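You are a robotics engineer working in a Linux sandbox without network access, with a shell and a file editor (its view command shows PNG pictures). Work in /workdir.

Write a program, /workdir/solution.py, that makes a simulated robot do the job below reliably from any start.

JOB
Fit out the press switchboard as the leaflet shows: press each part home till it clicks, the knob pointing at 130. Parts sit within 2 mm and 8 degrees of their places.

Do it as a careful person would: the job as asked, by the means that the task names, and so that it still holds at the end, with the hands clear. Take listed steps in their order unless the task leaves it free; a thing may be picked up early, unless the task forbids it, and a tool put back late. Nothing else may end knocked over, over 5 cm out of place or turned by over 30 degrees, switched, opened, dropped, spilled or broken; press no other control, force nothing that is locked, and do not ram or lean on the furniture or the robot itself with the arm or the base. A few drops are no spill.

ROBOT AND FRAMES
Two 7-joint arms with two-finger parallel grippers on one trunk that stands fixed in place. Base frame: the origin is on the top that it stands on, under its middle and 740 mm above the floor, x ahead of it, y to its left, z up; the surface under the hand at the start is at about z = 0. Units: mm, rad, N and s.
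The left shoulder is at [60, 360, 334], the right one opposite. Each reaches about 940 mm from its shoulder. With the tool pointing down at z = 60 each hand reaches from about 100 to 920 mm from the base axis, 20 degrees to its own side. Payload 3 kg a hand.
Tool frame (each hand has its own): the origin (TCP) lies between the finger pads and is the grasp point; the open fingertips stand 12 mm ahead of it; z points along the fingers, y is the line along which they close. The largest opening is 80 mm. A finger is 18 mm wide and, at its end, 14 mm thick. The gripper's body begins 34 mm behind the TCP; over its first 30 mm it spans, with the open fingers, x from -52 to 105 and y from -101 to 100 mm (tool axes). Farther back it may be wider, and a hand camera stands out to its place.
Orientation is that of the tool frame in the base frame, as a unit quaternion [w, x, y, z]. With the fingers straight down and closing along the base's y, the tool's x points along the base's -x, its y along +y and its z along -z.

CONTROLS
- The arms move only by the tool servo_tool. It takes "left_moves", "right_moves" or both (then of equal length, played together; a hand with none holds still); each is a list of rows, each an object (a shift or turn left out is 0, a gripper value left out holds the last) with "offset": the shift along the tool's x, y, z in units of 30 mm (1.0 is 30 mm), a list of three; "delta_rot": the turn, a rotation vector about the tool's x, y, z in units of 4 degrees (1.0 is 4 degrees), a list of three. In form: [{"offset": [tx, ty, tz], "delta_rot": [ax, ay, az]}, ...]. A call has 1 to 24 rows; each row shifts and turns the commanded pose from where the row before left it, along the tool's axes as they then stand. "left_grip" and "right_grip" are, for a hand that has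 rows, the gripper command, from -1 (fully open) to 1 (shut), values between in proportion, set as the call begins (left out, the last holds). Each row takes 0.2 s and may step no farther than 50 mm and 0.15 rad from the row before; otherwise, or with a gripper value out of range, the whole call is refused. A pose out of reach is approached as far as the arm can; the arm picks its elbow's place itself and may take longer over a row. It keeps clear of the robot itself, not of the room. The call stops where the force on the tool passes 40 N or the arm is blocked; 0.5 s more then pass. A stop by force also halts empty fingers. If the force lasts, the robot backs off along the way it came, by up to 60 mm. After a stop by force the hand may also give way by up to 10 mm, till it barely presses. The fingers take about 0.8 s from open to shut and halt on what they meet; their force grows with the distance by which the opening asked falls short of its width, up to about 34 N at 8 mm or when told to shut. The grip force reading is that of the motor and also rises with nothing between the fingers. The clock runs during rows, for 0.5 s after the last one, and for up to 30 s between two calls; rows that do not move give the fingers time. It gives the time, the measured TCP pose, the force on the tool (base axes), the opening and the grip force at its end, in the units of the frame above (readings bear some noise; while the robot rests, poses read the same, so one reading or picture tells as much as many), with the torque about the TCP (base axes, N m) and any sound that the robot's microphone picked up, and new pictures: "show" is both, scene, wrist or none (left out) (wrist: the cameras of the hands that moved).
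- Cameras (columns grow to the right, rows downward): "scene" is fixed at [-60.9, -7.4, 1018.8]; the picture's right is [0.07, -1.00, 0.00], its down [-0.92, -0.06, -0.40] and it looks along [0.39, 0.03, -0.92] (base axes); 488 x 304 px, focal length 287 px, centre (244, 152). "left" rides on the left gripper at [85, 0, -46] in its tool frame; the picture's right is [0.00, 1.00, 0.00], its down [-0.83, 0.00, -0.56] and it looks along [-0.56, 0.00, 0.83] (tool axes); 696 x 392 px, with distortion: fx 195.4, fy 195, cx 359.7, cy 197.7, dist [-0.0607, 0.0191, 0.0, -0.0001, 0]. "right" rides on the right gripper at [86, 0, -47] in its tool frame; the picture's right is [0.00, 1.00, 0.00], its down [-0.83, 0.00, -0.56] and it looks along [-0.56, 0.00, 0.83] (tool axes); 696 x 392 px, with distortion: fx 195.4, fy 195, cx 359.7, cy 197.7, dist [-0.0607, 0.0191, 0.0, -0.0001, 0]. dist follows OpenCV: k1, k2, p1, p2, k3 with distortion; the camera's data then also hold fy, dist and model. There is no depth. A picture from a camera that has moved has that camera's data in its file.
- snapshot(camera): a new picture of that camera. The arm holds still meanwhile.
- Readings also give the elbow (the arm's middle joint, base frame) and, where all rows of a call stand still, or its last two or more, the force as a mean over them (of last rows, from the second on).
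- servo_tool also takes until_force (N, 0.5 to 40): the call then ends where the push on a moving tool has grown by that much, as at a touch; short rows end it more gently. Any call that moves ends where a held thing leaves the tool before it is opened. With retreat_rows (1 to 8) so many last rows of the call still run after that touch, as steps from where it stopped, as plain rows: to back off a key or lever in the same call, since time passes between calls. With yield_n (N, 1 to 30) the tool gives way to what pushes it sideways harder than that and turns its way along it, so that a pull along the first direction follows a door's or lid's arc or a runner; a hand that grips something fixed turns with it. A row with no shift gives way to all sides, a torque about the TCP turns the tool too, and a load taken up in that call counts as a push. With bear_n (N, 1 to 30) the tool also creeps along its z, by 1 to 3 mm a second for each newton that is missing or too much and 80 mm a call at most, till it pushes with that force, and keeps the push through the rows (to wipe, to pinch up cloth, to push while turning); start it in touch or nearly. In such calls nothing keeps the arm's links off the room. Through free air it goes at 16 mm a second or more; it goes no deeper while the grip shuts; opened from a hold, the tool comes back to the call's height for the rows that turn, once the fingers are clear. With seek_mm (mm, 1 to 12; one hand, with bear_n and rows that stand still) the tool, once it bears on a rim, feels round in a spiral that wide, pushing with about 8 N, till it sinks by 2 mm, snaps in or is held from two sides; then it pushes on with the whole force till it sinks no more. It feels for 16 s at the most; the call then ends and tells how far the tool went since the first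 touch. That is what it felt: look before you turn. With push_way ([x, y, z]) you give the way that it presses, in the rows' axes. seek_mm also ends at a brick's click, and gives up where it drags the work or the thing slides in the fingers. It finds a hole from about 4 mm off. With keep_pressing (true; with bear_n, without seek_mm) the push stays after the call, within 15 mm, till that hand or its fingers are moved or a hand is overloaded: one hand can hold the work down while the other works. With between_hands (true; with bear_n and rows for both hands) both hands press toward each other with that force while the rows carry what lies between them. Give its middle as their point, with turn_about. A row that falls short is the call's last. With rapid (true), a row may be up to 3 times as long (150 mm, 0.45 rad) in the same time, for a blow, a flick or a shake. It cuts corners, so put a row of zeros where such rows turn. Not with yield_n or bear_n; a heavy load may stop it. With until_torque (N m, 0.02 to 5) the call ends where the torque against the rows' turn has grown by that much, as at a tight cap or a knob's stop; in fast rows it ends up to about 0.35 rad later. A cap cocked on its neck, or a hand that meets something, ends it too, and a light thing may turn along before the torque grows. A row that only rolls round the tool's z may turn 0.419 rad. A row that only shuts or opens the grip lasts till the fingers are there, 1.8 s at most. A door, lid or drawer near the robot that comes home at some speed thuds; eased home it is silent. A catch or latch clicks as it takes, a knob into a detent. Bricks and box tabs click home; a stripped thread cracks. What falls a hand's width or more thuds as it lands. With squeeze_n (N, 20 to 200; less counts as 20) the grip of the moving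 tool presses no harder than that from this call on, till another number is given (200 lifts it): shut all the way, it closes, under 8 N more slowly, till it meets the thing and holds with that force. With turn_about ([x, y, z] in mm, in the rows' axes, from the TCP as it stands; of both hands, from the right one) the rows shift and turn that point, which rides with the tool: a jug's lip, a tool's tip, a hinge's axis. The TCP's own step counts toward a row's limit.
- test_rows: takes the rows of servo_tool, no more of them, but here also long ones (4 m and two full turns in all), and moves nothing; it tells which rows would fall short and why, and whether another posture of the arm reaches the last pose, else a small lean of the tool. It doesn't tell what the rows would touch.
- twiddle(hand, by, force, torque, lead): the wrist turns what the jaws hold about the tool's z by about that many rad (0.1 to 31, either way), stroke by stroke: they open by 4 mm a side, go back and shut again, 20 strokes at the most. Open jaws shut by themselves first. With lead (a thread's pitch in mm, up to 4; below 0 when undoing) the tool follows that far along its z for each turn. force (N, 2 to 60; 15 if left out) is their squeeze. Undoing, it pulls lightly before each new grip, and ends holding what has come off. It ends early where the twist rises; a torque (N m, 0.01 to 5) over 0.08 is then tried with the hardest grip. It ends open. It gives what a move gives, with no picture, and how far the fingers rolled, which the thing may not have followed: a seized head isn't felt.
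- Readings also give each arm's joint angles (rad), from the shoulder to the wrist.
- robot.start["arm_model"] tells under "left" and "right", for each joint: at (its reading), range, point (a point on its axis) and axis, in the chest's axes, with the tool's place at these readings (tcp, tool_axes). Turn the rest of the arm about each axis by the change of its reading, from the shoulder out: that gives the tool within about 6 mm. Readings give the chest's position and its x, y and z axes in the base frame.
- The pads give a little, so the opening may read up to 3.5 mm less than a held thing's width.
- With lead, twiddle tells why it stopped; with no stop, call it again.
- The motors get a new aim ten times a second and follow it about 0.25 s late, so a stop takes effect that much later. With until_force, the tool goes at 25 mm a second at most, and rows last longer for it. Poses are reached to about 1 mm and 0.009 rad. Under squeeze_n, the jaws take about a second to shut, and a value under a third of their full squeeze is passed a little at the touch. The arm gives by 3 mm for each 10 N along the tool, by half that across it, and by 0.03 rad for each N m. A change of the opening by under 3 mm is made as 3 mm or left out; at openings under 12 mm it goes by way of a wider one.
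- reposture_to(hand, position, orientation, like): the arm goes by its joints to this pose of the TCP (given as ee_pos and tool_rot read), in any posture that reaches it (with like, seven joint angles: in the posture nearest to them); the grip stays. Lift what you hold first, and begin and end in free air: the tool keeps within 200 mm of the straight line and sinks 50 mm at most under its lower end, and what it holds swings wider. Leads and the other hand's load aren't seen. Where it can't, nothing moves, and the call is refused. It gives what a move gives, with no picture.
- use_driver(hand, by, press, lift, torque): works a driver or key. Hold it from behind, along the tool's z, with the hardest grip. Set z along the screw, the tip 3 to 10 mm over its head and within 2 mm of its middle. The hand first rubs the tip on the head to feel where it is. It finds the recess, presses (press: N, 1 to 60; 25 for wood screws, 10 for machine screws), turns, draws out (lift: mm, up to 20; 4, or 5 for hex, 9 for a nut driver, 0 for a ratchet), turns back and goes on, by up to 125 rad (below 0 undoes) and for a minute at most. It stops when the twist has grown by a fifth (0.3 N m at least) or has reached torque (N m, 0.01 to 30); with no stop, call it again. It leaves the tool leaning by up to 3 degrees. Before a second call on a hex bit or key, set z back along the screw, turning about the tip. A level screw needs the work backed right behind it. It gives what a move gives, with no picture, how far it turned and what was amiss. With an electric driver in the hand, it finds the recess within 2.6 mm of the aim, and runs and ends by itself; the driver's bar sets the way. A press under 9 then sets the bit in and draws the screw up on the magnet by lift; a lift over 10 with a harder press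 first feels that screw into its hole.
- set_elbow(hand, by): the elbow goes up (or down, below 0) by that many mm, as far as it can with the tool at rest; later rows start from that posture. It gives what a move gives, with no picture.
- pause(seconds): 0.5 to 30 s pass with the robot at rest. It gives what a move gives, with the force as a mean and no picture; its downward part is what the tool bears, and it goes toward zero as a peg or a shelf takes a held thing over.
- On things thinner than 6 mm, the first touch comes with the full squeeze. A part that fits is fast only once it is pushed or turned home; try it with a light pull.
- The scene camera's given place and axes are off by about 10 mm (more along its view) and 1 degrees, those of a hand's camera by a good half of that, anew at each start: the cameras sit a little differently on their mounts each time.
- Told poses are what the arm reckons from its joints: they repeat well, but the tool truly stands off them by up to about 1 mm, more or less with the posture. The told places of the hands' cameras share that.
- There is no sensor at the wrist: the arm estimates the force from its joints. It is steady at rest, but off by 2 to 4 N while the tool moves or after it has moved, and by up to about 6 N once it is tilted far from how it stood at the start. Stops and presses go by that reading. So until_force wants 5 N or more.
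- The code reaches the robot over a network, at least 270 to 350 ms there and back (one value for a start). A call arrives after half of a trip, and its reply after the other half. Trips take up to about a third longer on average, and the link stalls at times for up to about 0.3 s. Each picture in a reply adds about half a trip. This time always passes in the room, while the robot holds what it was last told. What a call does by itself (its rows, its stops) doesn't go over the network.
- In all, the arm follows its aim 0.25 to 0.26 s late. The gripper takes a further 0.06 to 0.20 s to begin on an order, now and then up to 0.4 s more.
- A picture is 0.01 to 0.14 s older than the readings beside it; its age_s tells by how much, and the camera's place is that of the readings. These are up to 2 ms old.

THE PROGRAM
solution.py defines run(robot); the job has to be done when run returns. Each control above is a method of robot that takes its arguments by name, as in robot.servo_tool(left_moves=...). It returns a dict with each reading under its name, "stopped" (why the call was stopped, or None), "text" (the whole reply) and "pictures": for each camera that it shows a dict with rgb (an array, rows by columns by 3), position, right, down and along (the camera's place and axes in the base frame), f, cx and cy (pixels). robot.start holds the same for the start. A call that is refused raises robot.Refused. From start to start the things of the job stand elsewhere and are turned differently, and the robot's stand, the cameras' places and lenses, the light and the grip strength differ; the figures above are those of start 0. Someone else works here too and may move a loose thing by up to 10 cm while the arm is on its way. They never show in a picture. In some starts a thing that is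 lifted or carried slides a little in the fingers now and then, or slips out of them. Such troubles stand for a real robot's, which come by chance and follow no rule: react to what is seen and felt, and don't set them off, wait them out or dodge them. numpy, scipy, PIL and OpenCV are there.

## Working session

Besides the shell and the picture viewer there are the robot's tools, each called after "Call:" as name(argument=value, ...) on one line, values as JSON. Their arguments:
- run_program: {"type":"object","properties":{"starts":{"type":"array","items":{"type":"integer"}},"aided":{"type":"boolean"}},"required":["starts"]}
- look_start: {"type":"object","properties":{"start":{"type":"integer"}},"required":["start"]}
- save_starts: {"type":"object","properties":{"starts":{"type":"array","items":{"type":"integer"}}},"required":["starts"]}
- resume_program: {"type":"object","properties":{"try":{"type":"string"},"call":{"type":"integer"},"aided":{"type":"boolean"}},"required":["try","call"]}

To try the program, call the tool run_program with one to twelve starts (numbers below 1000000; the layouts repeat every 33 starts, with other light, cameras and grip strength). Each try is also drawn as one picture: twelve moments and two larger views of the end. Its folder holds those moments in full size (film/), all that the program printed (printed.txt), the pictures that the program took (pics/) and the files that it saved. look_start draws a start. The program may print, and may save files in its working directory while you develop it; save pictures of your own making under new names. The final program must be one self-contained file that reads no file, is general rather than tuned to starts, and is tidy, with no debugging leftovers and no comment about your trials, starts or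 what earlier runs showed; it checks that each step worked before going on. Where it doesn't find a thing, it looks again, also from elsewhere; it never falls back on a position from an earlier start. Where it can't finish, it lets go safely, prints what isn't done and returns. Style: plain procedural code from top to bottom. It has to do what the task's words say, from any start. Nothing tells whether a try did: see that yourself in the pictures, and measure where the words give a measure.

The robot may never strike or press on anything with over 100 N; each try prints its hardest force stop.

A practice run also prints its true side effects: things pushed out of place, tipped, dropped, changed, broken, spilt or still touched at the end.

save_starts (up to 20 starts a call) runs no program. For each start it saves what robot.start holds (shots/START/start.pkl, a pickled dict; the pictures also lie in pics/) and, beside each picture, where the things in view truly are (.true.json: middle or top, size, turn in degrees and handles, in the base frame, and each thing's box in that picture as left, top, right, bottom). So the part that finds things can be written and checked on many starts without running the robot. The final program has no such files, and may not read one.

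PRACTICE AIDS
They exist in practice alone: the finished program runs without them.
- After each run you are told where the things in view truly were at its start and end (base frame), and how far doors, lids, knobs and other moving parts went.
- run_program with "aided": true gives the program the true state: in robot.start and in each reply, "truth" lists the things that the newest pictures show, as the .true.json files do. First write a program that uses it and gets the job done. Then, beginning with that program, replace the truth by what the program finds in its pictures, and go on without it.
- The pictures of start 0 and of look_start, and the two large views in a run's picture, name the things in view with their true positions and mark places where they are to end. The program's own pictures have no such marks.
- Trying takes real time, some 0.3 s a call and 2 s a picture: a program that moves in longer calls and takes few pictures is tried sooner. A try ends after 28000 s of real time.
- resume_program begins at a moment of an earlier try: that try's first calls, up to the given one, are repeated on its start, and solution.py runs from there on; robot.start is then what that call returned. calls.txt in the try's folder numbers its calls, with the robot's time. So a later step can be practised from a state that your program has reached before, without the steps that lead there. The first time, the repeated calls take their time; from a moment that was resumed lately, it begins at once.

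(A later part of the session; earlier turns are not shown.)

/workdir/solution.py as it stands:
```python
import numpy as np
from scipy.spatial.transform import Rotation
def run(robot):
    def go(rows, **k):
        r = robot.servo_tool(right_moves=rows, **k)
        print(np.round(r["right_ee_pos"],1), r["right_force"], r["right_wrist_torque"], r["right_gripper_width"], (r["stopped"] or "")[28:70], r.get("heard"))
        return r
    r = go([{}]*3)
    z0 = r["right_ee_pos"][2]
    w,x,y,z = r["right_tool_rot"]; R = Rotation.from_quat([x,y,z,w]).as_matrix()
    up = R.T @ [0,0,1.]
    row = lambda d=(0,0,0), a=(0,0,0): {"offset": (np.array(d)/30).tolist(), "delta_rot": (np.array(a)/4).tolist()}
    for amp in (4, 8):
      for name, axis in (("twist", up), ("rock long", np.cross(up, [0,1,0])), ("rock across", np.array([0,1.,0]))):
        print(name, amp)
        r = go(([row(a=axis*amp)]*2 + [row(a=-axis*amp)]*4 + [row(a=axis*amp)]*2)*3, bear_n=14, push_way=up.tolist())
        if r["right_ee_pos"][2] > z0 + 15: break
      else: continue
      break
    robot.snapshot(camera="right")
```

```bash
cd /workdir; ls dev tmp | head -120; wc -l dev/p*.py dev/devtools.py; cat dev/build.sh
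```

```text
dev:
base0.py
build.sh
collect.py
data.py
devtools.py
ed.py
exp_rep.py
g0.py
lib.py
mont.py
p1_geom.py
p2_models.py
p3_arm.py
p4_vision.py
p5_plan.py
p6_task.py
show.sh
vt.py
x0.py

tmp:
a.png
a.py
all.txt
b.png
b.py
ba.py
c.png
c.py
cal.pkl
cal.py
carries.pkl
carve.py
d.py
e.py
f.py
fits.pkl
g.py
h.py
he0.pkl
i.py
ih.py
ih2.py
ih3.py
ih4.py
ih5.npy
ih5.py
inhand.pkl
lp.py
m.png
m1.png
o.png
o.py
p.py
p2.py
p3.py
p4.py
q.py
r.py
r2.py
r3.py
sc0.png
sc1.png
sc2.png
t.py
  104 dev/p1_geom.py
  159 dev/p2_models.py
  348 dev/p3_arm.py
  418 dev/p4_vision.py
  287 dev/p5_plan.py
  408 dev/p6_task.py
   18 dev/devtools.py
 1742 total
#!/bin/bash
cd /workdir/dev
if [ "$1" = final ]; then cat p1_geom.py p2_models.py p3_arm.py p4_vision.py p5_plan.py p6_task.py | grep -v '# DEV$' > ../solution.py
else cat p1_geom.py devtools.py p2_models.py p3_arm.py p4_vision.py p5_plan.py p6_task.py > ../solution.py; fi
python -m py_compile ../solution.py && wc -l ../solution.py
```

```bash
cd /workdir; cat dev/p6_task.py
```

```text
# ---------------------------------------------------------------- looking round

# Where the camera is held and what it is turned to, in the switchboard's frame, for the left hand; mirrored for the right.
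BOARD_VIEWS = [((-40, 250, 300), (-20, 220, 0)), ((0, 130, 220), (20, 10, 60)), ((-110, 0, 220), (10, 0, 60)),
               ((90, 20, 230), (20, 20, 60)), ((0, -120, 230), (20, 0, 60)), ((120, 120, 220), (20, 30, 60)),
               ((-110, 150, 240), (0, 40, 60)), ((20, 100, 300), (0, 70, 60))]
SEARCH_VIEWS = [[((-40, 300, 300), (-40, 290, 0)), ((-140, 110, 280), (-100, 130, 0))],
                [((60, 370, 250), (40, 380, 0)), ((-170, 350, 250), (-170, 350, 0)), ((70, 150, 260), (80, 130, 0))],
                [((-60, 520, 330), (-60, 520, 0)), ((-220, 170, 330), (-250, 170, 0)), ((120, 240, 300), (200, 220, 0))]]


def look(job, hand, eye, target):
    """A view from a place toward a target; None if the hand can't get there."""
    for _, joints, tool in viewpoints(job, hand, np.array(eye, float), target, airspace(job))[:3]:
        if travel(job, hand, joints, tool):
            return take_view(job, hand)
    return None


def look_on_board(job, hand, side, eye, target):
    mirror = [1, 1 if side == "left" else -1, 1]
    return look(job, hand, *carry(job["board"], np.array([eye, target]) * mirror))


def calibrate(job, hand, views):
    """Fit the hand camera's mount and the switchboard's pose to views all round it; the pose, or None."""
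    level = pose(job["board"][:3, 3] * [1, 1, 0], about(2, turn_vector(job["board"][:3, :3])[2]))
    ground, good, places = [(UNDERLAY + [TABLE], level)], [], []
    for view in itertools.chain(list(views), (look_on_board(job, hand, hand, *ends) for ends in BOARD_VIEWS)):
        if view:
            views += [view] * all(view is not known for known in views)
            fits = [fit(job, [view], SWITCHBOARD, shifted(level, way * view["told"][:3, 2]), ground, (20, 14, 10, 7, 5, 3, 2))
                    for way in (-12, 0, 12)]
            board, share, _ = max(fits, key=lambda result: result[2])
            good, places = (good + [view], places + [board[:3, 3]]) if share > 0.35 else (good, places)
            if len(good) == 6:
                break
    while len(good) > 2:
        system = np.vstack([np.hstack([np.eye(3), -view["told"][:3, :3]]) for view in good])
        ties = np.diag([0, 0, 0.3, 0.05, 0.05, 0.03])
        both = np.linalg.solve(system.T @ system + ties ** 2, system.T @ np.concatenate(places))
        misses = np.linalg.norm((system @ both).reshape(-1, 3) - places, axis=1)
        if misses.max() < 4:
            job["mount"][hand] = pose(both[3:])
            board, share, _ = fit(job, good, SWITCHBOARD, pose(both[:3], level[:3, :3]), ground, (7, 5, 3, 2, 2),
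                                  np.diag([20, 20, 2, 0.003, 0.003, 0.1]), level, calibrate=True)
            log(job, "calibrated", hand, len(good), "%.2f" % share, misses, board[:3, 3], job["mount"][hand][:3, 3])  # DEV
            return board if share > 0.3 else None
        del good[misses.argmax()], places[misses.argmax()]
    return None


def find_board(job):
    """Find the switchboard and bring both hands' reckoning into line with it; the views taken, or None."""
    for hand, y in (("right", -220), ("left", 150), ("right", -480), ("left", 400), ("right", -50)):
        job["board"], job["mount"][hand] = None, pose()
        views = list(filter(None, [look(job, hand, [300, y, 450], [365, y, 0])]))
        board, match = spot_board(job, views[0]) if views else (None, 0)
        if match > 0.5:
            job["board"] = board
            job["board"] = calibrate(job, hand, views)
        if job["board"] is not None:
            break
    else:
        return None
    hand, more = other(hand), []
    board = calibrate(job, hand, more)
    if board is None:
        job["hands"] = [other(hand)]
        return views
    shift = job["shift"][hand] = job["board"][:3, 3] - board[:3, 3]
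    job["aim"][hand] = shifted(job["aim"][hand], shift)
    return views + [{**view, "told": shifted(view["told"], shift), "tool": shifted(view["tool"], shift)} for view in more]


def close_ups(job, place):
    """Views of a place from different sides, one after the other, by the hand that gets round it more easily."""
    blocks, bench, choices = airspace(job), bench_of(job), []
    for hand in job["hands"]:
        ways = []
        for angle in np.arange(8) * np.pi / 4:
            for slope, distance in ((0.6, 160), (0.35, 200)):
                back = about(2, angle) @ about(1, slope) @ UP
                hidden = cast(bench, place + back * distance, -back[None])[0][0] < distance - 25
                found = [] if hidden else viewpoints(job, hand, place + back * distance, place, blocks)
                if found:
                    ways.append((found[0][0] + 4 * (0.6 - slope), angle, *found[0][1:]))
                    break
        order = []
        while ways:
            order.append(min(ways, key=lambda way: way[0] + 8 * max([np.cos(way[1] - taken[1]) for taken in order] + [0])))
            ways = [way for way in ways if way is not order[-1]]
        parked = np.abs(joints_of(job, hand) - PARKED).max() < 0.4
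        choices.append((sum(way[0] for way in order[:3]) + 6 * max(0, 4 - len(order)) + 3 * parked, hand, order))
    _, hand, order = min(choices, key=lambda choice: choice[0])
    for _, _, joints, tool in order:
        if travel(job, hand, joints, tool):
            yield take_view(job, hand)


def measure(job, part, place, guess=None):
    """Take the part's exact pose from close views of a place; False if it isn't there."""
    views = []
    for view in close_ups(job, place):
        views.append(view)
        if len(views) == 1 and guess is None and not touching_planes(job, views, part, place):
            break
        if len(views) >= (4 if part["kind"] == "knob" else 3):
            at, share = pose_from_views(job, views, part, place, guess)
            log(job, "measured", part["kind"], view["hand"], "%.2f" % share, at is not None and (carry(inverse(job["board"]), middle_of(part["kind"], at)), -at[2, :3], job["dev"]))  # DEV
            if share > 0.27:
                part["pose"] = at
                return True
            if share < 0.15 or len(views) > 4:
                break
    return False


def search_views(job, stage):
    views = []
    for side in sorted(HANDS, key=lambda hand: -np.abs(joints_of(job, hand) - PARKED).max()):
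        for places in SEARCH_VIEWS[stage]:
            views += [look_on_board(job, side, side, *places) or look_on_board(job, other(side), side, *places)]
    return list(filter(None, views))


def find_parts(job, needed, views=()):
    """Measure every loose part whose pose isn't known, looking farther and farther for those of the needed kind."""
    views = list(views)
    for part in job["parts"]:
        if part["pose"] is None and part["guess"] is not None:
            measure(job, part, middle_of(part["kind"], part["guess"]), part["guess"])
        part["guess"] = None
    for stage in range(len(SEARCH_VIEWS) + 1):
        lost = [part for part in job["parts"] if part["pose"] is None]
        if not lost or (stage > 1 and all(part["kind"] != needed for part in lost)):
            return
        if stage < len(SEARCH_VIEWS) and (stage or not views):
            views += search_views(job, stage)
        elif stage:
            views = search_views(job, 0) + search_views(job, 1)
        for part in lost:
            places = [place for score, place in sightings(job, views, part)[:2 + stage] if score > 0.06]
            log(job, "sightings", part["kind"], [carry(inverse(job["board"]), place)[:2] for place in places])  # DEV
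            any(measure(job, part, place) for place in places)


def forget(part, guess):
    part["pose"], part["guess"] = None, guess


def still_there(job, view, part):
    """The part's pose as a new view shows it; None if the view shows that it has been moved."""
    at, share, evidence = fit(job, [view], SHAPES[part["kind"]], part["pose"], scenery(job, part), (4, 2, 2),
                              np.diag([1.5, 1.5, 0.3, 0.005, 0.005, 0.02]))
    log(job, "  still", part["kind"], "%.2f %.0f" % (share, evidence), brief(at, part["pose"]))  # DEV
    if (share < 0.2 and evidence < -8) or gap(at, part["pose"])[0] > 5:
        return None
    return at if share > 0.25 else part["pose"]


# ---------------------------------------------------------------- handling the parts

def reach(job, hand, tool, height):
    """Bring the tool to a height over a pose, in a posture from which it can go straight down to it."""
    above = shifted(tool, height * UP)
    for near in (joints_of(job, hand), None, PARKED):
        joints = best_posture(hand, [above, tool], obstacles(job), near)[0]
        if joints is None or let_slip(job, hand):
            return False
        if travel(job, hand, joints, above):
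            return True
    return False


def settle(job, hand, goal):
    """Take out what is left of the tool's distance from a goal."""
    miss = goal[:3, 3] - measured(job, hand)[:3, 3]
    if 0.35 < np.linalg.norm(miss) < 4:
        move(job, hand, shifted(job["aim"][hand], miss))


def rise(job, hand, height):
    return move(job, hand, shifted(job["aim"][hand], height * UP), 15)


def pick(job, part, leg):
    """Take the part as planned, unless it or a neighbour has been moved; True if it is in the hand."""
    hand, grasp, tool = leg["hand"], leg["grasp"], leg["pick"]
    set_opening(job, hand, grasp["spread"])
    if not reach(job, hand, tool, LIFT):
        job["failed"].append((hand, tool))
        return False
    view = take_view(job, hand)
    near = [thing for thing in loose_parts(job) if gap(thing["pose"], tool)[0] < 200]
    poses = [still_there(job, view, thing) for thing in near]
    for thing, at in zip(near, poses):
        if at is None and not thing["doubted"]:
            forget(thing, thing["pose"])
        elif at is not None and thing is part:
            tool = at @ inverse(part["pose"]) @ tool
        thing["doubted"] = at is None
    if any(thing["pose"] is None for thing in near):
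        return False
    forget(part, part["pose"])
    move(job, hand, shifted(tool, 40 * UP), until_force=15)
    if not job["now"]["stopped"]:
        move(job, hand, tool, 8, until_force=15)
    log(job, "  at pick", brief(measured(job, hand), tool), job["now"]["stopped"], job["now"][hand + "_force"])  # DEV
    if gap(measured(job, hand), tool)[0] < 3:
        settle(job, hand, tool)
        set_opening(job, hand, 0)
        log(job, "  gripped", opening(job, hand), grasp["width"], job["now"][hand + "_force"])  # DEV
        if abs(opening(job, hand) - grasp["width"]) < 3 + 0.12 * grasp["width"]:
            job["held"][hand] = opening(job, hand)
            rise(job, hand, LIFT)
            return True
        set_opening(job, hand, grasp["spread"])
    job["failed"].append((hand, tool))
    move(job, hand, shifted(tool, LIFT * UP), 15)
    return False


def seen_in_hand(job, view, part, expected):
    """The tool's pose in the held part's frame: near the expected one, unless a view shows clearly that it has slid."""
    kind, at, axes = part["kind"], view["tool"] @ inverse(expected), view["tool"][:3, :3]
    others, results = scenery(job, part), []
    for wide, shifts, turns, handicap in ((1, [0], [0], 0), (4, (-6, 0, 6), (-0.3, 0, 0.3), 12)):
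        spread = np.kron(np.eye(2), axes) * (np.array([1.5, 0.3, 1.5, 0.01, 0.03, 0.01]) * wide)
        for x, z, angle in itertools.product(shifts, shifts, turns):
            start = nudged(at, np.concatenate([axes @ [x, 0, z], axes[:, 1] * angle]), view["tool"][:3, 3])
            found, share, evidence = fit(job, [view], SHAPES[kind], start, others, (6, 4, 2, 2), spread, at)
            results.append((evidence - handicap, share, found))
    _, share, found = max(results, key=lambda result: result[0])
    log(job, "  in hand", "%.2f" % share, "narrow %.0f wide %.0f" % (results[0][0], max(r[0] for r in results[1:]) + 12), brief(inverse(view["tool"]) @ found, inverse(expected)))  # DEV
    return inverse(found) @ view["tool"] if share > 0.27 else expected


def board_correction(job, view, part, grasp):
    """The small move that takes the switchboard from its known pose to where this view shows it."""
    others = [(UNDERLAY + [TABLE], job["board"]), (SHAPES[part["kind"]], view["tool"] @ inverse(grasp))] + scenery(job, part)[1:]
    board, share, _ = fit(job, [view], SWITCHBOARD, job["board"], others, (3, 2, 2), np.diag([0.7, 0.7, 0.4, 0.001, 0.001, 0.003]))
    log(job, "  board", "%.2f" % share, brief(board, job["board"]))  # DEV
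    return board @ inverse(job["board"]) if share > 0.3 else pose()


def clicked(job):
    return any(word in sound for sound in job["heard"] for word in ("snap", "click"))


def aim_pointer(job, part, hand, grasp):
    """The tool's pose in the held knob's frame, with the knob turned as its pointer now shows."""
    view = take_view(job, hand)
    at = view["tool"] @ inverse(grasp)
    spread = np.kron(np.eye(2), at[:3, :3]) * [0.5, 0.5, 0.5, 0.01, 0.01, 0.3]
    fits = [fit(job, [view], SHAPES["knob"], start, scenery(job, part), (2, 2, 2), spread)
            for start in (at, pointer_turned(job, [view], at))]
    found, share, _ = max(fits, key=lambda result: result[2])
    log(job, "  pointer", [(round(r[2]), np.degrees(turn_vector((inverse(at) @ r[0])[:3, :3]))[2].round(1)) for r in fits], "%.2f" % share)  # DEV
    return inverse(found) @ view["tool"] if share > 0.27 else grasp


def push_in(job, part, hand, grasp, target):
    """Feel the held part into its socket and press it; how far it then stands above its seat."""
    height = (19 if part["kind"] == "cover" else 14) * UP
    move(job, hand, shifted(target @ grasp["tool"], height), 10, until_force=15)
    for _ in range(3 if part["kind"] == "knob" else 0):
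        before, grasp["tool"] = grasp["tool"].copy(), aim_pointer(job, part, hand, grasp["tool"])
        move(job, hand, shifted(target @ grasp["tool"], height), 10, until_force=15)
        if gap(before, grasp["tool"])[1] < 0.05:
            break
    tool = target @ grasp["tool"]
    lead = shifted(tool, height)
    settle(job, hand, lead)
    log(job, "  at lead", brief(measured(job, hand), lead), job["now"]["stopped"])  # DEV
    hold_still(job, hand, 10, bear_n=25, seek_mm=4, push_way=(-tool[2, :3]).tolist())
    job["aim"][hand] = measured(job, hand)
    log(job, "  pushed", brief(measured(job, hand), tool), job["heard"], job["now"]["stopped"], job["now"]["text"][-330:].replace("\n", " / "))  # DEV
    return (measured(job, hand)[:3, 3] - tool[:3, 3])[2]


def press_home(job, part):
    """Press on the top of a part that stands in its socket with the closed fingertips."""
    top = carry(part["pose"], [0, 0, HULLS[part["kind"]]["points"][:, 2].max() + 12])
    tools = np.array([pose(top, about(2, yaw) @ about(0, np.pi)) for yaw in np.arange(24) * np.pi / 12])
    blocks = obstacles(job, part)
    room = tightness(tools, np.zeros(len(tools)), np.zeros(len(tools)), blocks)
    costs = [(cost + best_posture(hand, [shifted(tool, HOVER * UP), tool], blocks)[1], hand, k)
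             for hand in job["hands"] for k, (tool, cost) in enumerate(zip(tools, room)) if np.isfinite(cost)]
    for _, hand, k in sorted(costs)[:3]:
        set_opening(job, hand, 0)
        if reach(job, hand, tools[k], HOVER):
            move(job, hand, shifted(tools[k], 12 * UP), 10, until_force=15)
            hold_still(job, hand, 20, bear_n=30)
            log(job, "  pressed", brief(measured(job, hand), tools[k]), job["heard"], job["now"]["stopped"])  # DEV
            job["aim"][hand] = measured(job, hand)
            rise(job, hand, HOVER + 20)
            return


def let_go(job, hand, spread, height):
    set_opening(job, hand, spread)
    job["held"][hand] = None
    rise(job, hand, height)


def lay_down(job, part, hand, grasp, tool):
    """Lower the held part toward a tool pose till it touches, and let go of it."""
    move(job, hand, shifted(tool, 0.5 * UP), 6, until_force=10)
    log(job, "  laid", brief(measured(job, hand), tool), job["now"]["stopped"])  # DEV
    forget(part, measured(job, hand) @ inverse(grasp["tool"]))
    let_go(job, hand, grasp["spread"], LIFT)


def seat_part(job, part, hand, grasp, target):
    """Push the held part into its socket, let go and press it home; False if it didn't go in and is still held."""
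    job["heard"].clear()
    proud = push_in(job, part, hand, grasp, target)
    if not clicked(job) and proud > 6:
        rise(job, hand, HOVER - proud)
        return False
    let_go(job, hand, grasp["width"] + 8, HOVER + 20)
    part["pose"] = target
    if not clicked(job):
        press_home(job, part)
    part["seated"] = clicked(job)
    if not part["seated"]:
        forget(part, shifted(target, proud * UP))
    return True


def deliver(job, part, leg):
    """Carry the held part to its target, and seat it or lay it down there; plan anew where that fails."""
    hand, grasp, origin, misses = leg["hand"], leg["grasp"].copy(), leg["pick"], 0
    grasp["tool"] = seen_in_hand(job, take_view(job, hand), part, grasp["tool"])
    for _ in range(7):
        arrived = reach(job, hand, leg["target"] @ grasp["tool"], HOVER)
        if let_slip(job, hand):
            break
        view = take_view(job, hand)
        grasp["tool"] = seen_in_hand(job, view, part, grasp["tool"])
        tool = leg["target"] @ grasp["tool"]
        spread = np.array([grasp["width"] + 8 if leg["seated"] else grasp["spread"]])
        if arrived and np.isfinite(tightness(shifted(tool, 2.5 * UP)[None], grasp["width"][None], spread, obstacles(job))):
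            if not leg["seated"]:
                return lay_down(job, part, hand, grasp, tool)
            if seat_part(job, part, hand, grasp, board_correction(job, view, part, grasp["tool"]) @ leg["target"]):
                return
            misses += 1
            if misses < 2:
                continue
        job["failed"].append((hand, tool))
        grasp["cost"], grasp["pick"] = 0, origin
        leg = plan_leg(job, {**part, "pose": view["tool"] @ inverse(grasp["tool"])}, np.array([grasp]), [hand])
        log(job, "replan", describe(job, leg))  # DEV
        if not leg or misses > 2:
            break
    back = not let_slip(job, hand) and reach(job, hand, origin, LIFT)
    below = shifted(measured(job, hand), (5 - measured(job, hand)[2, 3]) * UP)
    log(job, "gave up", part["kind"], opening(job, hand), back, measured(job, hand)[:3, 3], job["heard"], job["now"]["stopped"])  # DEV
    if let_slip(job, hand):
        job["held"][hand] = None
        forget(part, shifted(below, 15 * UP) @ inverse(grasp["tool"]))
    else:
        lay_down(job, part, hand, grasp, origin if back else below)


def fit_part(job, kind):
    """Get a part of this kind into its seat; True once it has clicked home."""
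    job["reserved"] = []
    for _ in range(14):
        find_parts(job, kind)
        part, leg = next_leg(job, kind)
        if not leg:
            return False
        if pick(job, part, leg):
            deliver(job, part, leg)
        if part["seated"]:
            return True
    return False


def start_job(robot):
    job = {"robot": robot, "now": robot.start, "heard": [], "failed": [], "board": None, "hands": HANDS, "to do": list(SEATS),
           "held": dict.fromkeys(HANDS), "shift": dict.fromkeys(HANDS, np.zeros(3)), "mount": dict.fromkeys(HANDS, pose()),
           "parts": [{"kind": kind, "pose": None, "guess": None, "doubted": False, "seated": False} for kind, _ in SEATS]}
    job["aim"] = {hand: measured(job, hand) for hand in HANDS}
    job["camera to tool"] = {hand: inverse(told_camera(robot.start["pictures"][hand])) @ job["aim"][hand] for hand in HANDS}
    return job


def run(robot):
    job = start_job(robot)
    for hand in HANDS:
        x, y, _ = job["aim"][hand][:3, 3]
        if x > 420:
            move(job, hand, pose([420, y + 0.35 * (SHOULDER[hand][1] - y), 370], job["aim"][hand][:3, :3]), 30)
    views = find_board(job)
    to_do = job["to do"]
    if views:
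        find_parts(job, to_do[0][0], views)
        while to_do and fit_part(job, to_do[0][0]):
            to_do.pop(0)
    for hand in HANDS:
        travel(job, hand, PARKED)
    print("Not done: " + ", ".join(kind for kind, _ in to_do) if to_do else "All parts have clicked home.")
```

```bash
cd /workdir; cat dev/p1_geom.py dev/devtools.py dev/p2_models.py
```

```text
"""Fit out the press switchboard: two fuse carriers, relay, timer, two lamps, knob and cover.

The hand cameras are calibrated on the switchboard. Then, in the leaflet's order, each part is located by
fitting its shape to pictures, taken in a grip that lets it be turned upright, measured again in the hand,
felt into its socket, pressed home and checked. A part that no grip can bring there is first laid down anew.
Lengths are in mm, angles in rad, poses are 4 x 4 matrices.
"""
import functools
import itertools

import cv2
import numpy as np
from scipy.spatial import ConvexHull, cKDTree
from scipy.spatial.transform import Rotation

HANDS = ("left", "right")
UP = np.array([0.0, 0.0, 1.0])


# ---------------------------------------------------------------- poses

def unit(v):
    v = np.asarray(v, float)
    return v / np.maximum(np.linalg.norm(v, axis=-1, keepdims=True), 1e-12)


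def turn(vector):
    return Rotation.from_rotvec(vector).as_matrix()


def turn_vector(rot):
    return Rotation.from_matrix(rot).as_rotvec()


def about(axis, angle):
    """Turns about x (0), y (1) or z (2), for one angle or an array of them."""
    c, s = np.cos(angle), np.sin(angle)
    i, j = (axis + 1) % 3, (axis + 2) % 3
    rot = np.zeros(np.shape(angle) + (3, 3))
    rot[..., axis, axis] = 1
    rot[..., i, i], rot[..., i, j], rot[..., j, i], rot[..., j, j] = c, -s, s, c
    return rot


def pose(position=(0, 0, 0), rot=None):
    out = np.eye(4)
    out[:3, 3] = position
    if rot is not None:
        out[:3, :3] = rot
    return out


def inverse(a):
    return pose(-a[:3, :3].T @ a[:3, 3], a[:3, :3].T)


def carry(a, points):
    return np.asarray(points, float) @ a[:3, :3].T + a[:3, 3]


def shifted(a, by):
    return pose(a[:3, 3] + by, a[:3, :3])


def nudged(frame, change, centre):
    """A pose after a shift and a turn about a centre, both given in the base axes."""
    rot = turn(change[3:])
    return pose(centre + rot @ (frame[:3, 3] - centre) + change[:3], rot @ frame[:3, :3])


def gap(a, b):
    """Distance and angle between two poses."""
    return np.linalg.norm(a[:3, 3] - b[:3, 3]), np.linalg.norm(turn_vector(a[:3, :3].T @ b[:3, :3]))


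def lattice(*axes):
    return np.array(list(itertools.product(*axes)), float)


def block(low, high, frame=None):
    """A box-shaped obstacle: its pose and half sizes."""
    low, high = np.array(low, float), np.array(high, float)
    middle = pose((low + high) / 2)
    return (middle if frame is None else frame @ middle), (high - low) / 2


def clearance(points, blocks, radii=0.0, far=60.0):
    """For point sets (..., n, 3), the least distance of each set from the blocks, up to far."""
    flat = points.reshape(-1, 3).astype(np.float32)
    reach = far + np.max(radii)
    least = np.full(len(flat), reach, np.float32)
    low, high = flat.min(0) - reach, flat.max(0) + reach
    for frame, half in blocks:
        span = np.abs(frame[:3, :3]) @ half
        if np.any(frame[:3, 3] - span > high) or np.any(frame[:3, 3] + span < low):
            continue
        local = frame[:3, :3].T.astype(np.float32) @ flat.T
        local -= (frame[:3, 3] @ frame[:3, :3]).astype(np.float32)[:, None]
        over = np.abs(local) - half.astype(np.float32)[:, None]
        inside = np.minimum(over.max(0), 0)
        np.maximum(over, 0, out=over)
        np.minimum(least, np.sqrt((over * over).sum(0)) + inside, out=least)
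    return np.minimum((least.reshape(points.shape[:-1]) - radii).min(-1), far)



import pickle, time as _time  # DEV
np.set_printoptions(precision=1, suppress=True, linewidth=170)  # DEV
NAMES = {'fuse': 'fuse', 'relay': 'relay', 'timer': 'timer', 'red lamp': 'red pilot', 'green lamp': 'green pilot', 'knob': 'knob', 'cover': 'cover'}  # DEV
def log(job, *words):  # DEV
    with open("log.txt", "a") as f: print("[%.0f|%.0f|v%d]" % (job["now"]["time"], _time.process_time(), job.get("count", 0)), *words, file=f)  # DEV
def keep_view(job, view):  # DEV
    job["count"] = job.get("count", 0) + 1  # DEV
    with open("views.pkl", "ab") as f: pickle.dump(({**view, "rgb": view["rgb"].astype(np.uint8)}, {k: job[k] for k in ("board", "mount", "shift", "held", "now", "aim", "camera to tool", "to do")} | {"parts": [{k: v for k, v in p.items() if k != "views"} for p in job["parts"]], "now": {k: v for k, v in job["now"].items() if k != "pictures"}}), f)  # DEV
def brief(a, b):  # DEV
    return "%s %s" % (a[:3, 3] - b[:3, 3], np.degrees(turn_vector(a[:3, :3] @ b[:3, :3].T)))  # DEV
def describe(job, w):  # DEV
    f = lambda t: '%s%.0f' % ('c' if t[2, 0] < 0 else 'b', np.degrees(np.arccos(-t[2, 2]))) if t is not None else '-'  # DEV
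    if not w: return "none"  # DEV
    b = w['target'] @ w['grasp']['tool']  # DEV
    s = '%s w%.0f cost %.1f %s>%s az%.0f' % (w['hand'], w['grasp']['width'], w['cost'], f(w['pick']), f(b), np.degrees(np.arctan2(-b[1, 2], -b[0, 2])))  # DEV
    return s + (' lay %s %s THEN %s' % (carry(inverse(job['board']), w['target'][:3, 3]).round(), -w['target'][2, :3], describe(job, w['onward'])) if 'onward' in w else '')  # DEV

# ---------------------------------------------------------------- shapes

def solid(points, colour):
    """A convex solid of one colour."""
    hull = ConvexHull(points)
    points = np.asarray(points, float)[hull.vertices]
    middle = (points.min(0) + points.max(0)) / 2
    return {"points": points, "planes": np.unique(hull.equations.round(5), axis=0), "colour": colour,
            "middle": middle, "radius": np.linalg.norm(points - middle, axis=1).max()}


def box(x, y, z0, z1, colour, at=(0, 0), edge=0.0):
    """A box of x by y between two heights, its edges rounded by edge."""
    core = lattice((edge - x / 2, x / 2 - edge), (edge - y / 2, y / 2 - edge), (z0 + edge, z1 - edge))
    bulge = unit([way for way in lattice(*[(-1, 0, 1)] * 3) if way.any()]) * edge * 1.03
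    return solid((core[:, None] + bulge).reshape(-1, 3) + [*at, 0], colour)


def prism(outline, z0, z1, colour, at=(0, 0)):
    return solid([[x + at[0], y + at[1], z] for x, y in outline for z in (z0, z1)], colour)


def lathe(profile, colour, at=(0, 0), sides=24):
    """A round solid from (diameter, height) pairs."""
    angles = np.arange(sides) * 2 * np.pi / sides
    grow = 2 / (1 + np.cos(np.pi / sides))
    return solid([[at[0] + grow * d / 2 * np.cos(a), at[1] + grow * d / 2 * np.sin(a), z]
                  for d, z in profile for a in angles], colour)


def bevelled(x, y, cut=3.5):
    return [(sx * (x / 2 - a), sy * (y / 2 - cut + a)) for sx in (-1, 1) for sy in (-1, 1) for a in (0, cut)]


def pins(places):
    return [lathe([(3.6, 0), (3.6, -10), (2.4, -11)], "brass", at, 8) for at in places]


def lamp(colour):
    return [lathe([(22, 0), (20.3, 13.5), (18, 16.5), (13, 18)], colour), lathe([(12.2, 0), (12.2, -9.5), (10, -11)], "brass")]


# Each part in its own frame: the origin on the face that it sits on, the axes those of the switchboard.
RELAY_PINS, TIMER_PINS = [(10, 8), (10, -8), (-10, 0)], [(12, 13), (12, -13), (-12, 6), (-12, -6)]
SHAPES = {
    "fuse": [box(60, 24, 0, 8, "white", edge=1.5), box(44, 14.4, 5, 26, "white", edge=2.5)]
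    + [box(9.6, 2.2, -11, 0, "brass", (x, 0), 0.6) for x in (-19, 19)],
    "relay": [box(36, 30, 0, 42, "orange", edge=2), prism([(10.5, 0), (-8.5, 9), (-8.5, -9)], 41.5, 42.4, "white"),
              box(0.7, 24, 15, 27, "label", (-17.9, 0))] + pins(RELAY_PINS),
    "timer": [box(44, 44, 0, 56, "blue", edge=2), lathe([(33, 55.5), (33, 56.3)], "white"),
              prism([(15.7, 0), (-0.8, 2.9), (-0.8, -2.9)], 56, 56.5, "red"), box(0.7, 36, 22, 34, "label", (-21.9, 0))]
    + pins(TIMER_PINS),
    "red lamp": lamp("red"),
    "green lamp": lamp("green"),
    "knob": [lathe([(32, 0.2), (32, 12), (30, 18.5), (28, 19.7)], "black"), lathe([(27, 19), (27, 20)], "face"),
             lathe([(31, 0), (31, 1)], "face"), box(11.7, 2.6, 19, 20.3, "white", (7.8, 0)),
             lathe([(6.6, -0.1), (6.6, 1)], "hole", sides=12)],
    "cover": [box(29, 59, 0, 22, "yellow", edge=0.6)]}
ROUND = ("red lamp", "green lamp", "knob")
HULLS = {kind: solid(np.vstack([shape["points"] for shape in shapes]), None) for kind, shapes in SHAPES.items()}
# How each part shows from afar: its hue, the height of its middle and its area.
LOOKS = {"fuse": ("grey", 21, 1150), "relay": ("orange", 25, 1650), "timer": ("blue", 34, 2400),
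         "red lamp": ("red", 18, 350), "green lamp": ("green", 18, 400), "knob": ("grey", 17, 520),
         "cover": ("yellow", 23, 1900)}
# The directions, in a part's own frame, that point down when it lies on a flat top.
SIDES = [(1, 0, 0), (-1, 0, 0), (0, 1, 0), (0, -1, 0)]
RESTS = {"fuse": [(0, 0.961, 0.276), (0, -0.961, 0.276), (0, 0, 1)], "relay": SIDES + [(0, 0, 1)],
         "timer": SIDES + [(0, 0, 1), (0, 0, -1)], "red lamp": [(0.998, 0, 0.07), (0, 0, 1)],
         "green lamp": [(0.998, 0, 0.07), (0, 0, 1)], "knob": [(1, 0, 0), (0, 0, 1), (0, 0, -1)],
         "cover": SIDES + [(0, 0, 1), (0, 0, -1)]}

# The switchboard's frame lies on the table under its middle. The seats stand in the leaflet's order.
SEATS = [("fuse", (40, 62, 66)), ("fuse", (40, 112, 66)), ("relay", (45, -10, 66)), ("timer", (45, -92, 66)),
         ("red lamp", (-48, 112, 65)), ("green lamp", (-48, 62, 65)), ("knob", (-52, -10, 55)),
         ("cover", (-52, -92, 52))]
MAT_TOP, STAND_TOP, PANEL_TOP, SOCKET_TOP = 12.0, 26.0, 52.0, 66.0
STANDS = [(36, 30, (60, 300)), (44, 44, (60, 210)), (64, 26, (-55, 205)), (64, 26, (-55, 270)),
          (24, 24, (-65, -200)), (24, 24, (-65, -260))]
SLOTS = [(40 + x, y) for y in (62, 112) for x in (-19, 19)]
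HOLES = [(45 + x, y - 10) for x, y in RELAY_PINS] + [(45 + x, y - 92) for x, y in TIMER_PINS]
PANEL = box(190, 280, MAT_TOP - 1, PANEL_TOP, "panel", edge=3)
FITTINGS = ([prism(bevelled(68, 28), PANEL_TOP, SOCKET_TOP, "white", (40, y)) for y in (62, 112)]
            + [prism(bevelled(42, 36), PANEL_TOP, SOCKET_TOP, "brown", (45, -10)),
               prism(bevelled(50, 50), PANEL_TOP, SOCKET_TOP, "brown", (45, -92)),
               box(21.5, 50, PANEL_TOP, 66, "white", (-52, -92), 1),
               lathe([(6, PANEL_TOP), (6, 64.5)], "brass", (-52, -10))]
            + [lathe([(24, PANEL_TOP), (24, 65)], "panel", (-48, y)) for y in (62, 112)])
MARKS = ([box(10.5, 3, 65.5, 66.1, "hole", at) for at in SLOTS]
         + [lathe([(4, 65.5), (4, 66.1)], "hole", at, 10) for at in HOLES]
         + [lathe([(13.6, 64.5), (13.6, 65.4)], "hole", (-48, y)) for y in (62, 112)]
         + [lathe([(15.6, PANEL_TOP), (15.6, 54.2)], "brass", (-52, -10))]
         + [lathe([(8.2, 66), (8.2, 67.6)], "brass", (-52, y - 92), 12) for y in (-16, 0, 16)])
SWITCHBOARD = [PANEL] + FITTINGS + MARKS
UNDERLAY = [box(280, 760, 0, MAT_TOP, "mat")] + [box(x, y, MAT_TOP, STAND_TOP, "wood", at) for x, y, at in STANDS]
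LEAFLET = solid(carry(pose([142, 0, 0], about(1, np.radians(27))), lattice((0, 5), (-480, 60), (0, 300))), "label")
TRAY = (-158, 490, 0), (188, 835, 41)
SHORTS = [((190, 205, 0), (380, 245, 48)), ((150, 242, 0), (380, 290, 74)), ((147, 285, 0), (380, 350, 90)),
          ((166, 345, 0), (380, 405, 96)), ((198, 345, 0), (380, 465, 120))]


def middle_of(kind, at):
    return carry(at, HULLS[kind]["middle"])


def rest_ways(kind, down):
    """The part's resting directions; those of a round part turned toward a given one."""
    spin = about(2, np.arctan2(down[1], down[0]) if kind in ROUND else 0.0)
    return unit(RESTS[kind]) @ spin.T


def ground_under(board, place):
    on_mat = np.all(np.abs(carry(inverse(board), place)[:2]) < [140, 380])
    return carry(board, carry(inverse(board), place) * [1, 1, 0] + [0, 0, MAT_TOP * on_mat])[2]


def laid(kind, rot, down, place, ground):
    """The pose nearest to rot in which a direction of the part points down, its middle over a place on the ground."""
    rot = Rotation.align_vectors([-UP], [rot @ down])[0].as_matrix() @ rot
    origin = place - rot @ HULLS[kind]["middle"]
    return pose([origin[0], origin[1], ground + (HULLS[kind]["points"] @ down).max()], rot)


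def bounds(shape, frame):
    return block(shape["points"].min(0), shape["points"].max(0), frame)


def part_blocks(kind, at):
    return [bounds(shape, at) for shape in SHAPES[kind] if np.ptp(shape["points"], axis=0).min() > 1.5]


def obstacles(job, without=None, give=0):
    """Blocks for the bench, the camera's post, the wall with its shelf and all that stands on the bench.

    The shorts, being soft, may be taken to give way by some mm.
    """
    blocks = [block([-300, -1500, -60], [900, 1500, 0]), block([-110, -45, 0], [85, 45, 120]),
              block([-200, -25, 0], [10, 35, 1100])]
    if job["board"] is None:
        return blocks + [block([150, -1500, 0], [900, 1500, 130]), block([540, -1500, 0], [900, 1500, 270]),
                         block([670, -1500, 0], [900, 1500, 900]), block([360, -1500, 665], [900, 1500, 900])]
    board = job["board"]
    blocks += [block([355, -1500, 0], [500, 1500, 1200], board), block([50, -510, 665], [400, 510, 1000], board),
               block([-900, -1500, 0], [500, -1150, 1200], board)]
    bracket = board @ pose([150, 0, 667], about(1, np.radians(35)))
    blocks += [block([0, y - 30, -10], [280, y + 30, 100], bracket) for y in (-378, 378)]
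    blocks += [bounds(shape, board) for shape in UNDERLAY + [PANEL] + FITTINGS]
    leaflet = board @ pose([142, 0, 0], about(1, np.radians(27)))
    blocks += [block([0, -480, 0], [60, 60, 300], leaflet), block(*TRAY, board)]
    blocks += [block(np.add(low, [give, 0, 0]), high - give * UP, board) for low, high in SHORTS]
    for part in job["parts"]:
        if part is not without and part["pose"] is not None:
            blocks += part_blocks(part["kind"], part["pose"])
    return blocks


def airspace(job):
    """The obstacles for moves through the air: also a layer in which a loose part might lie anywhere."""
    return obstacles(job) + [block([-300, -1500, -60], [900, 1500, 75])]
```

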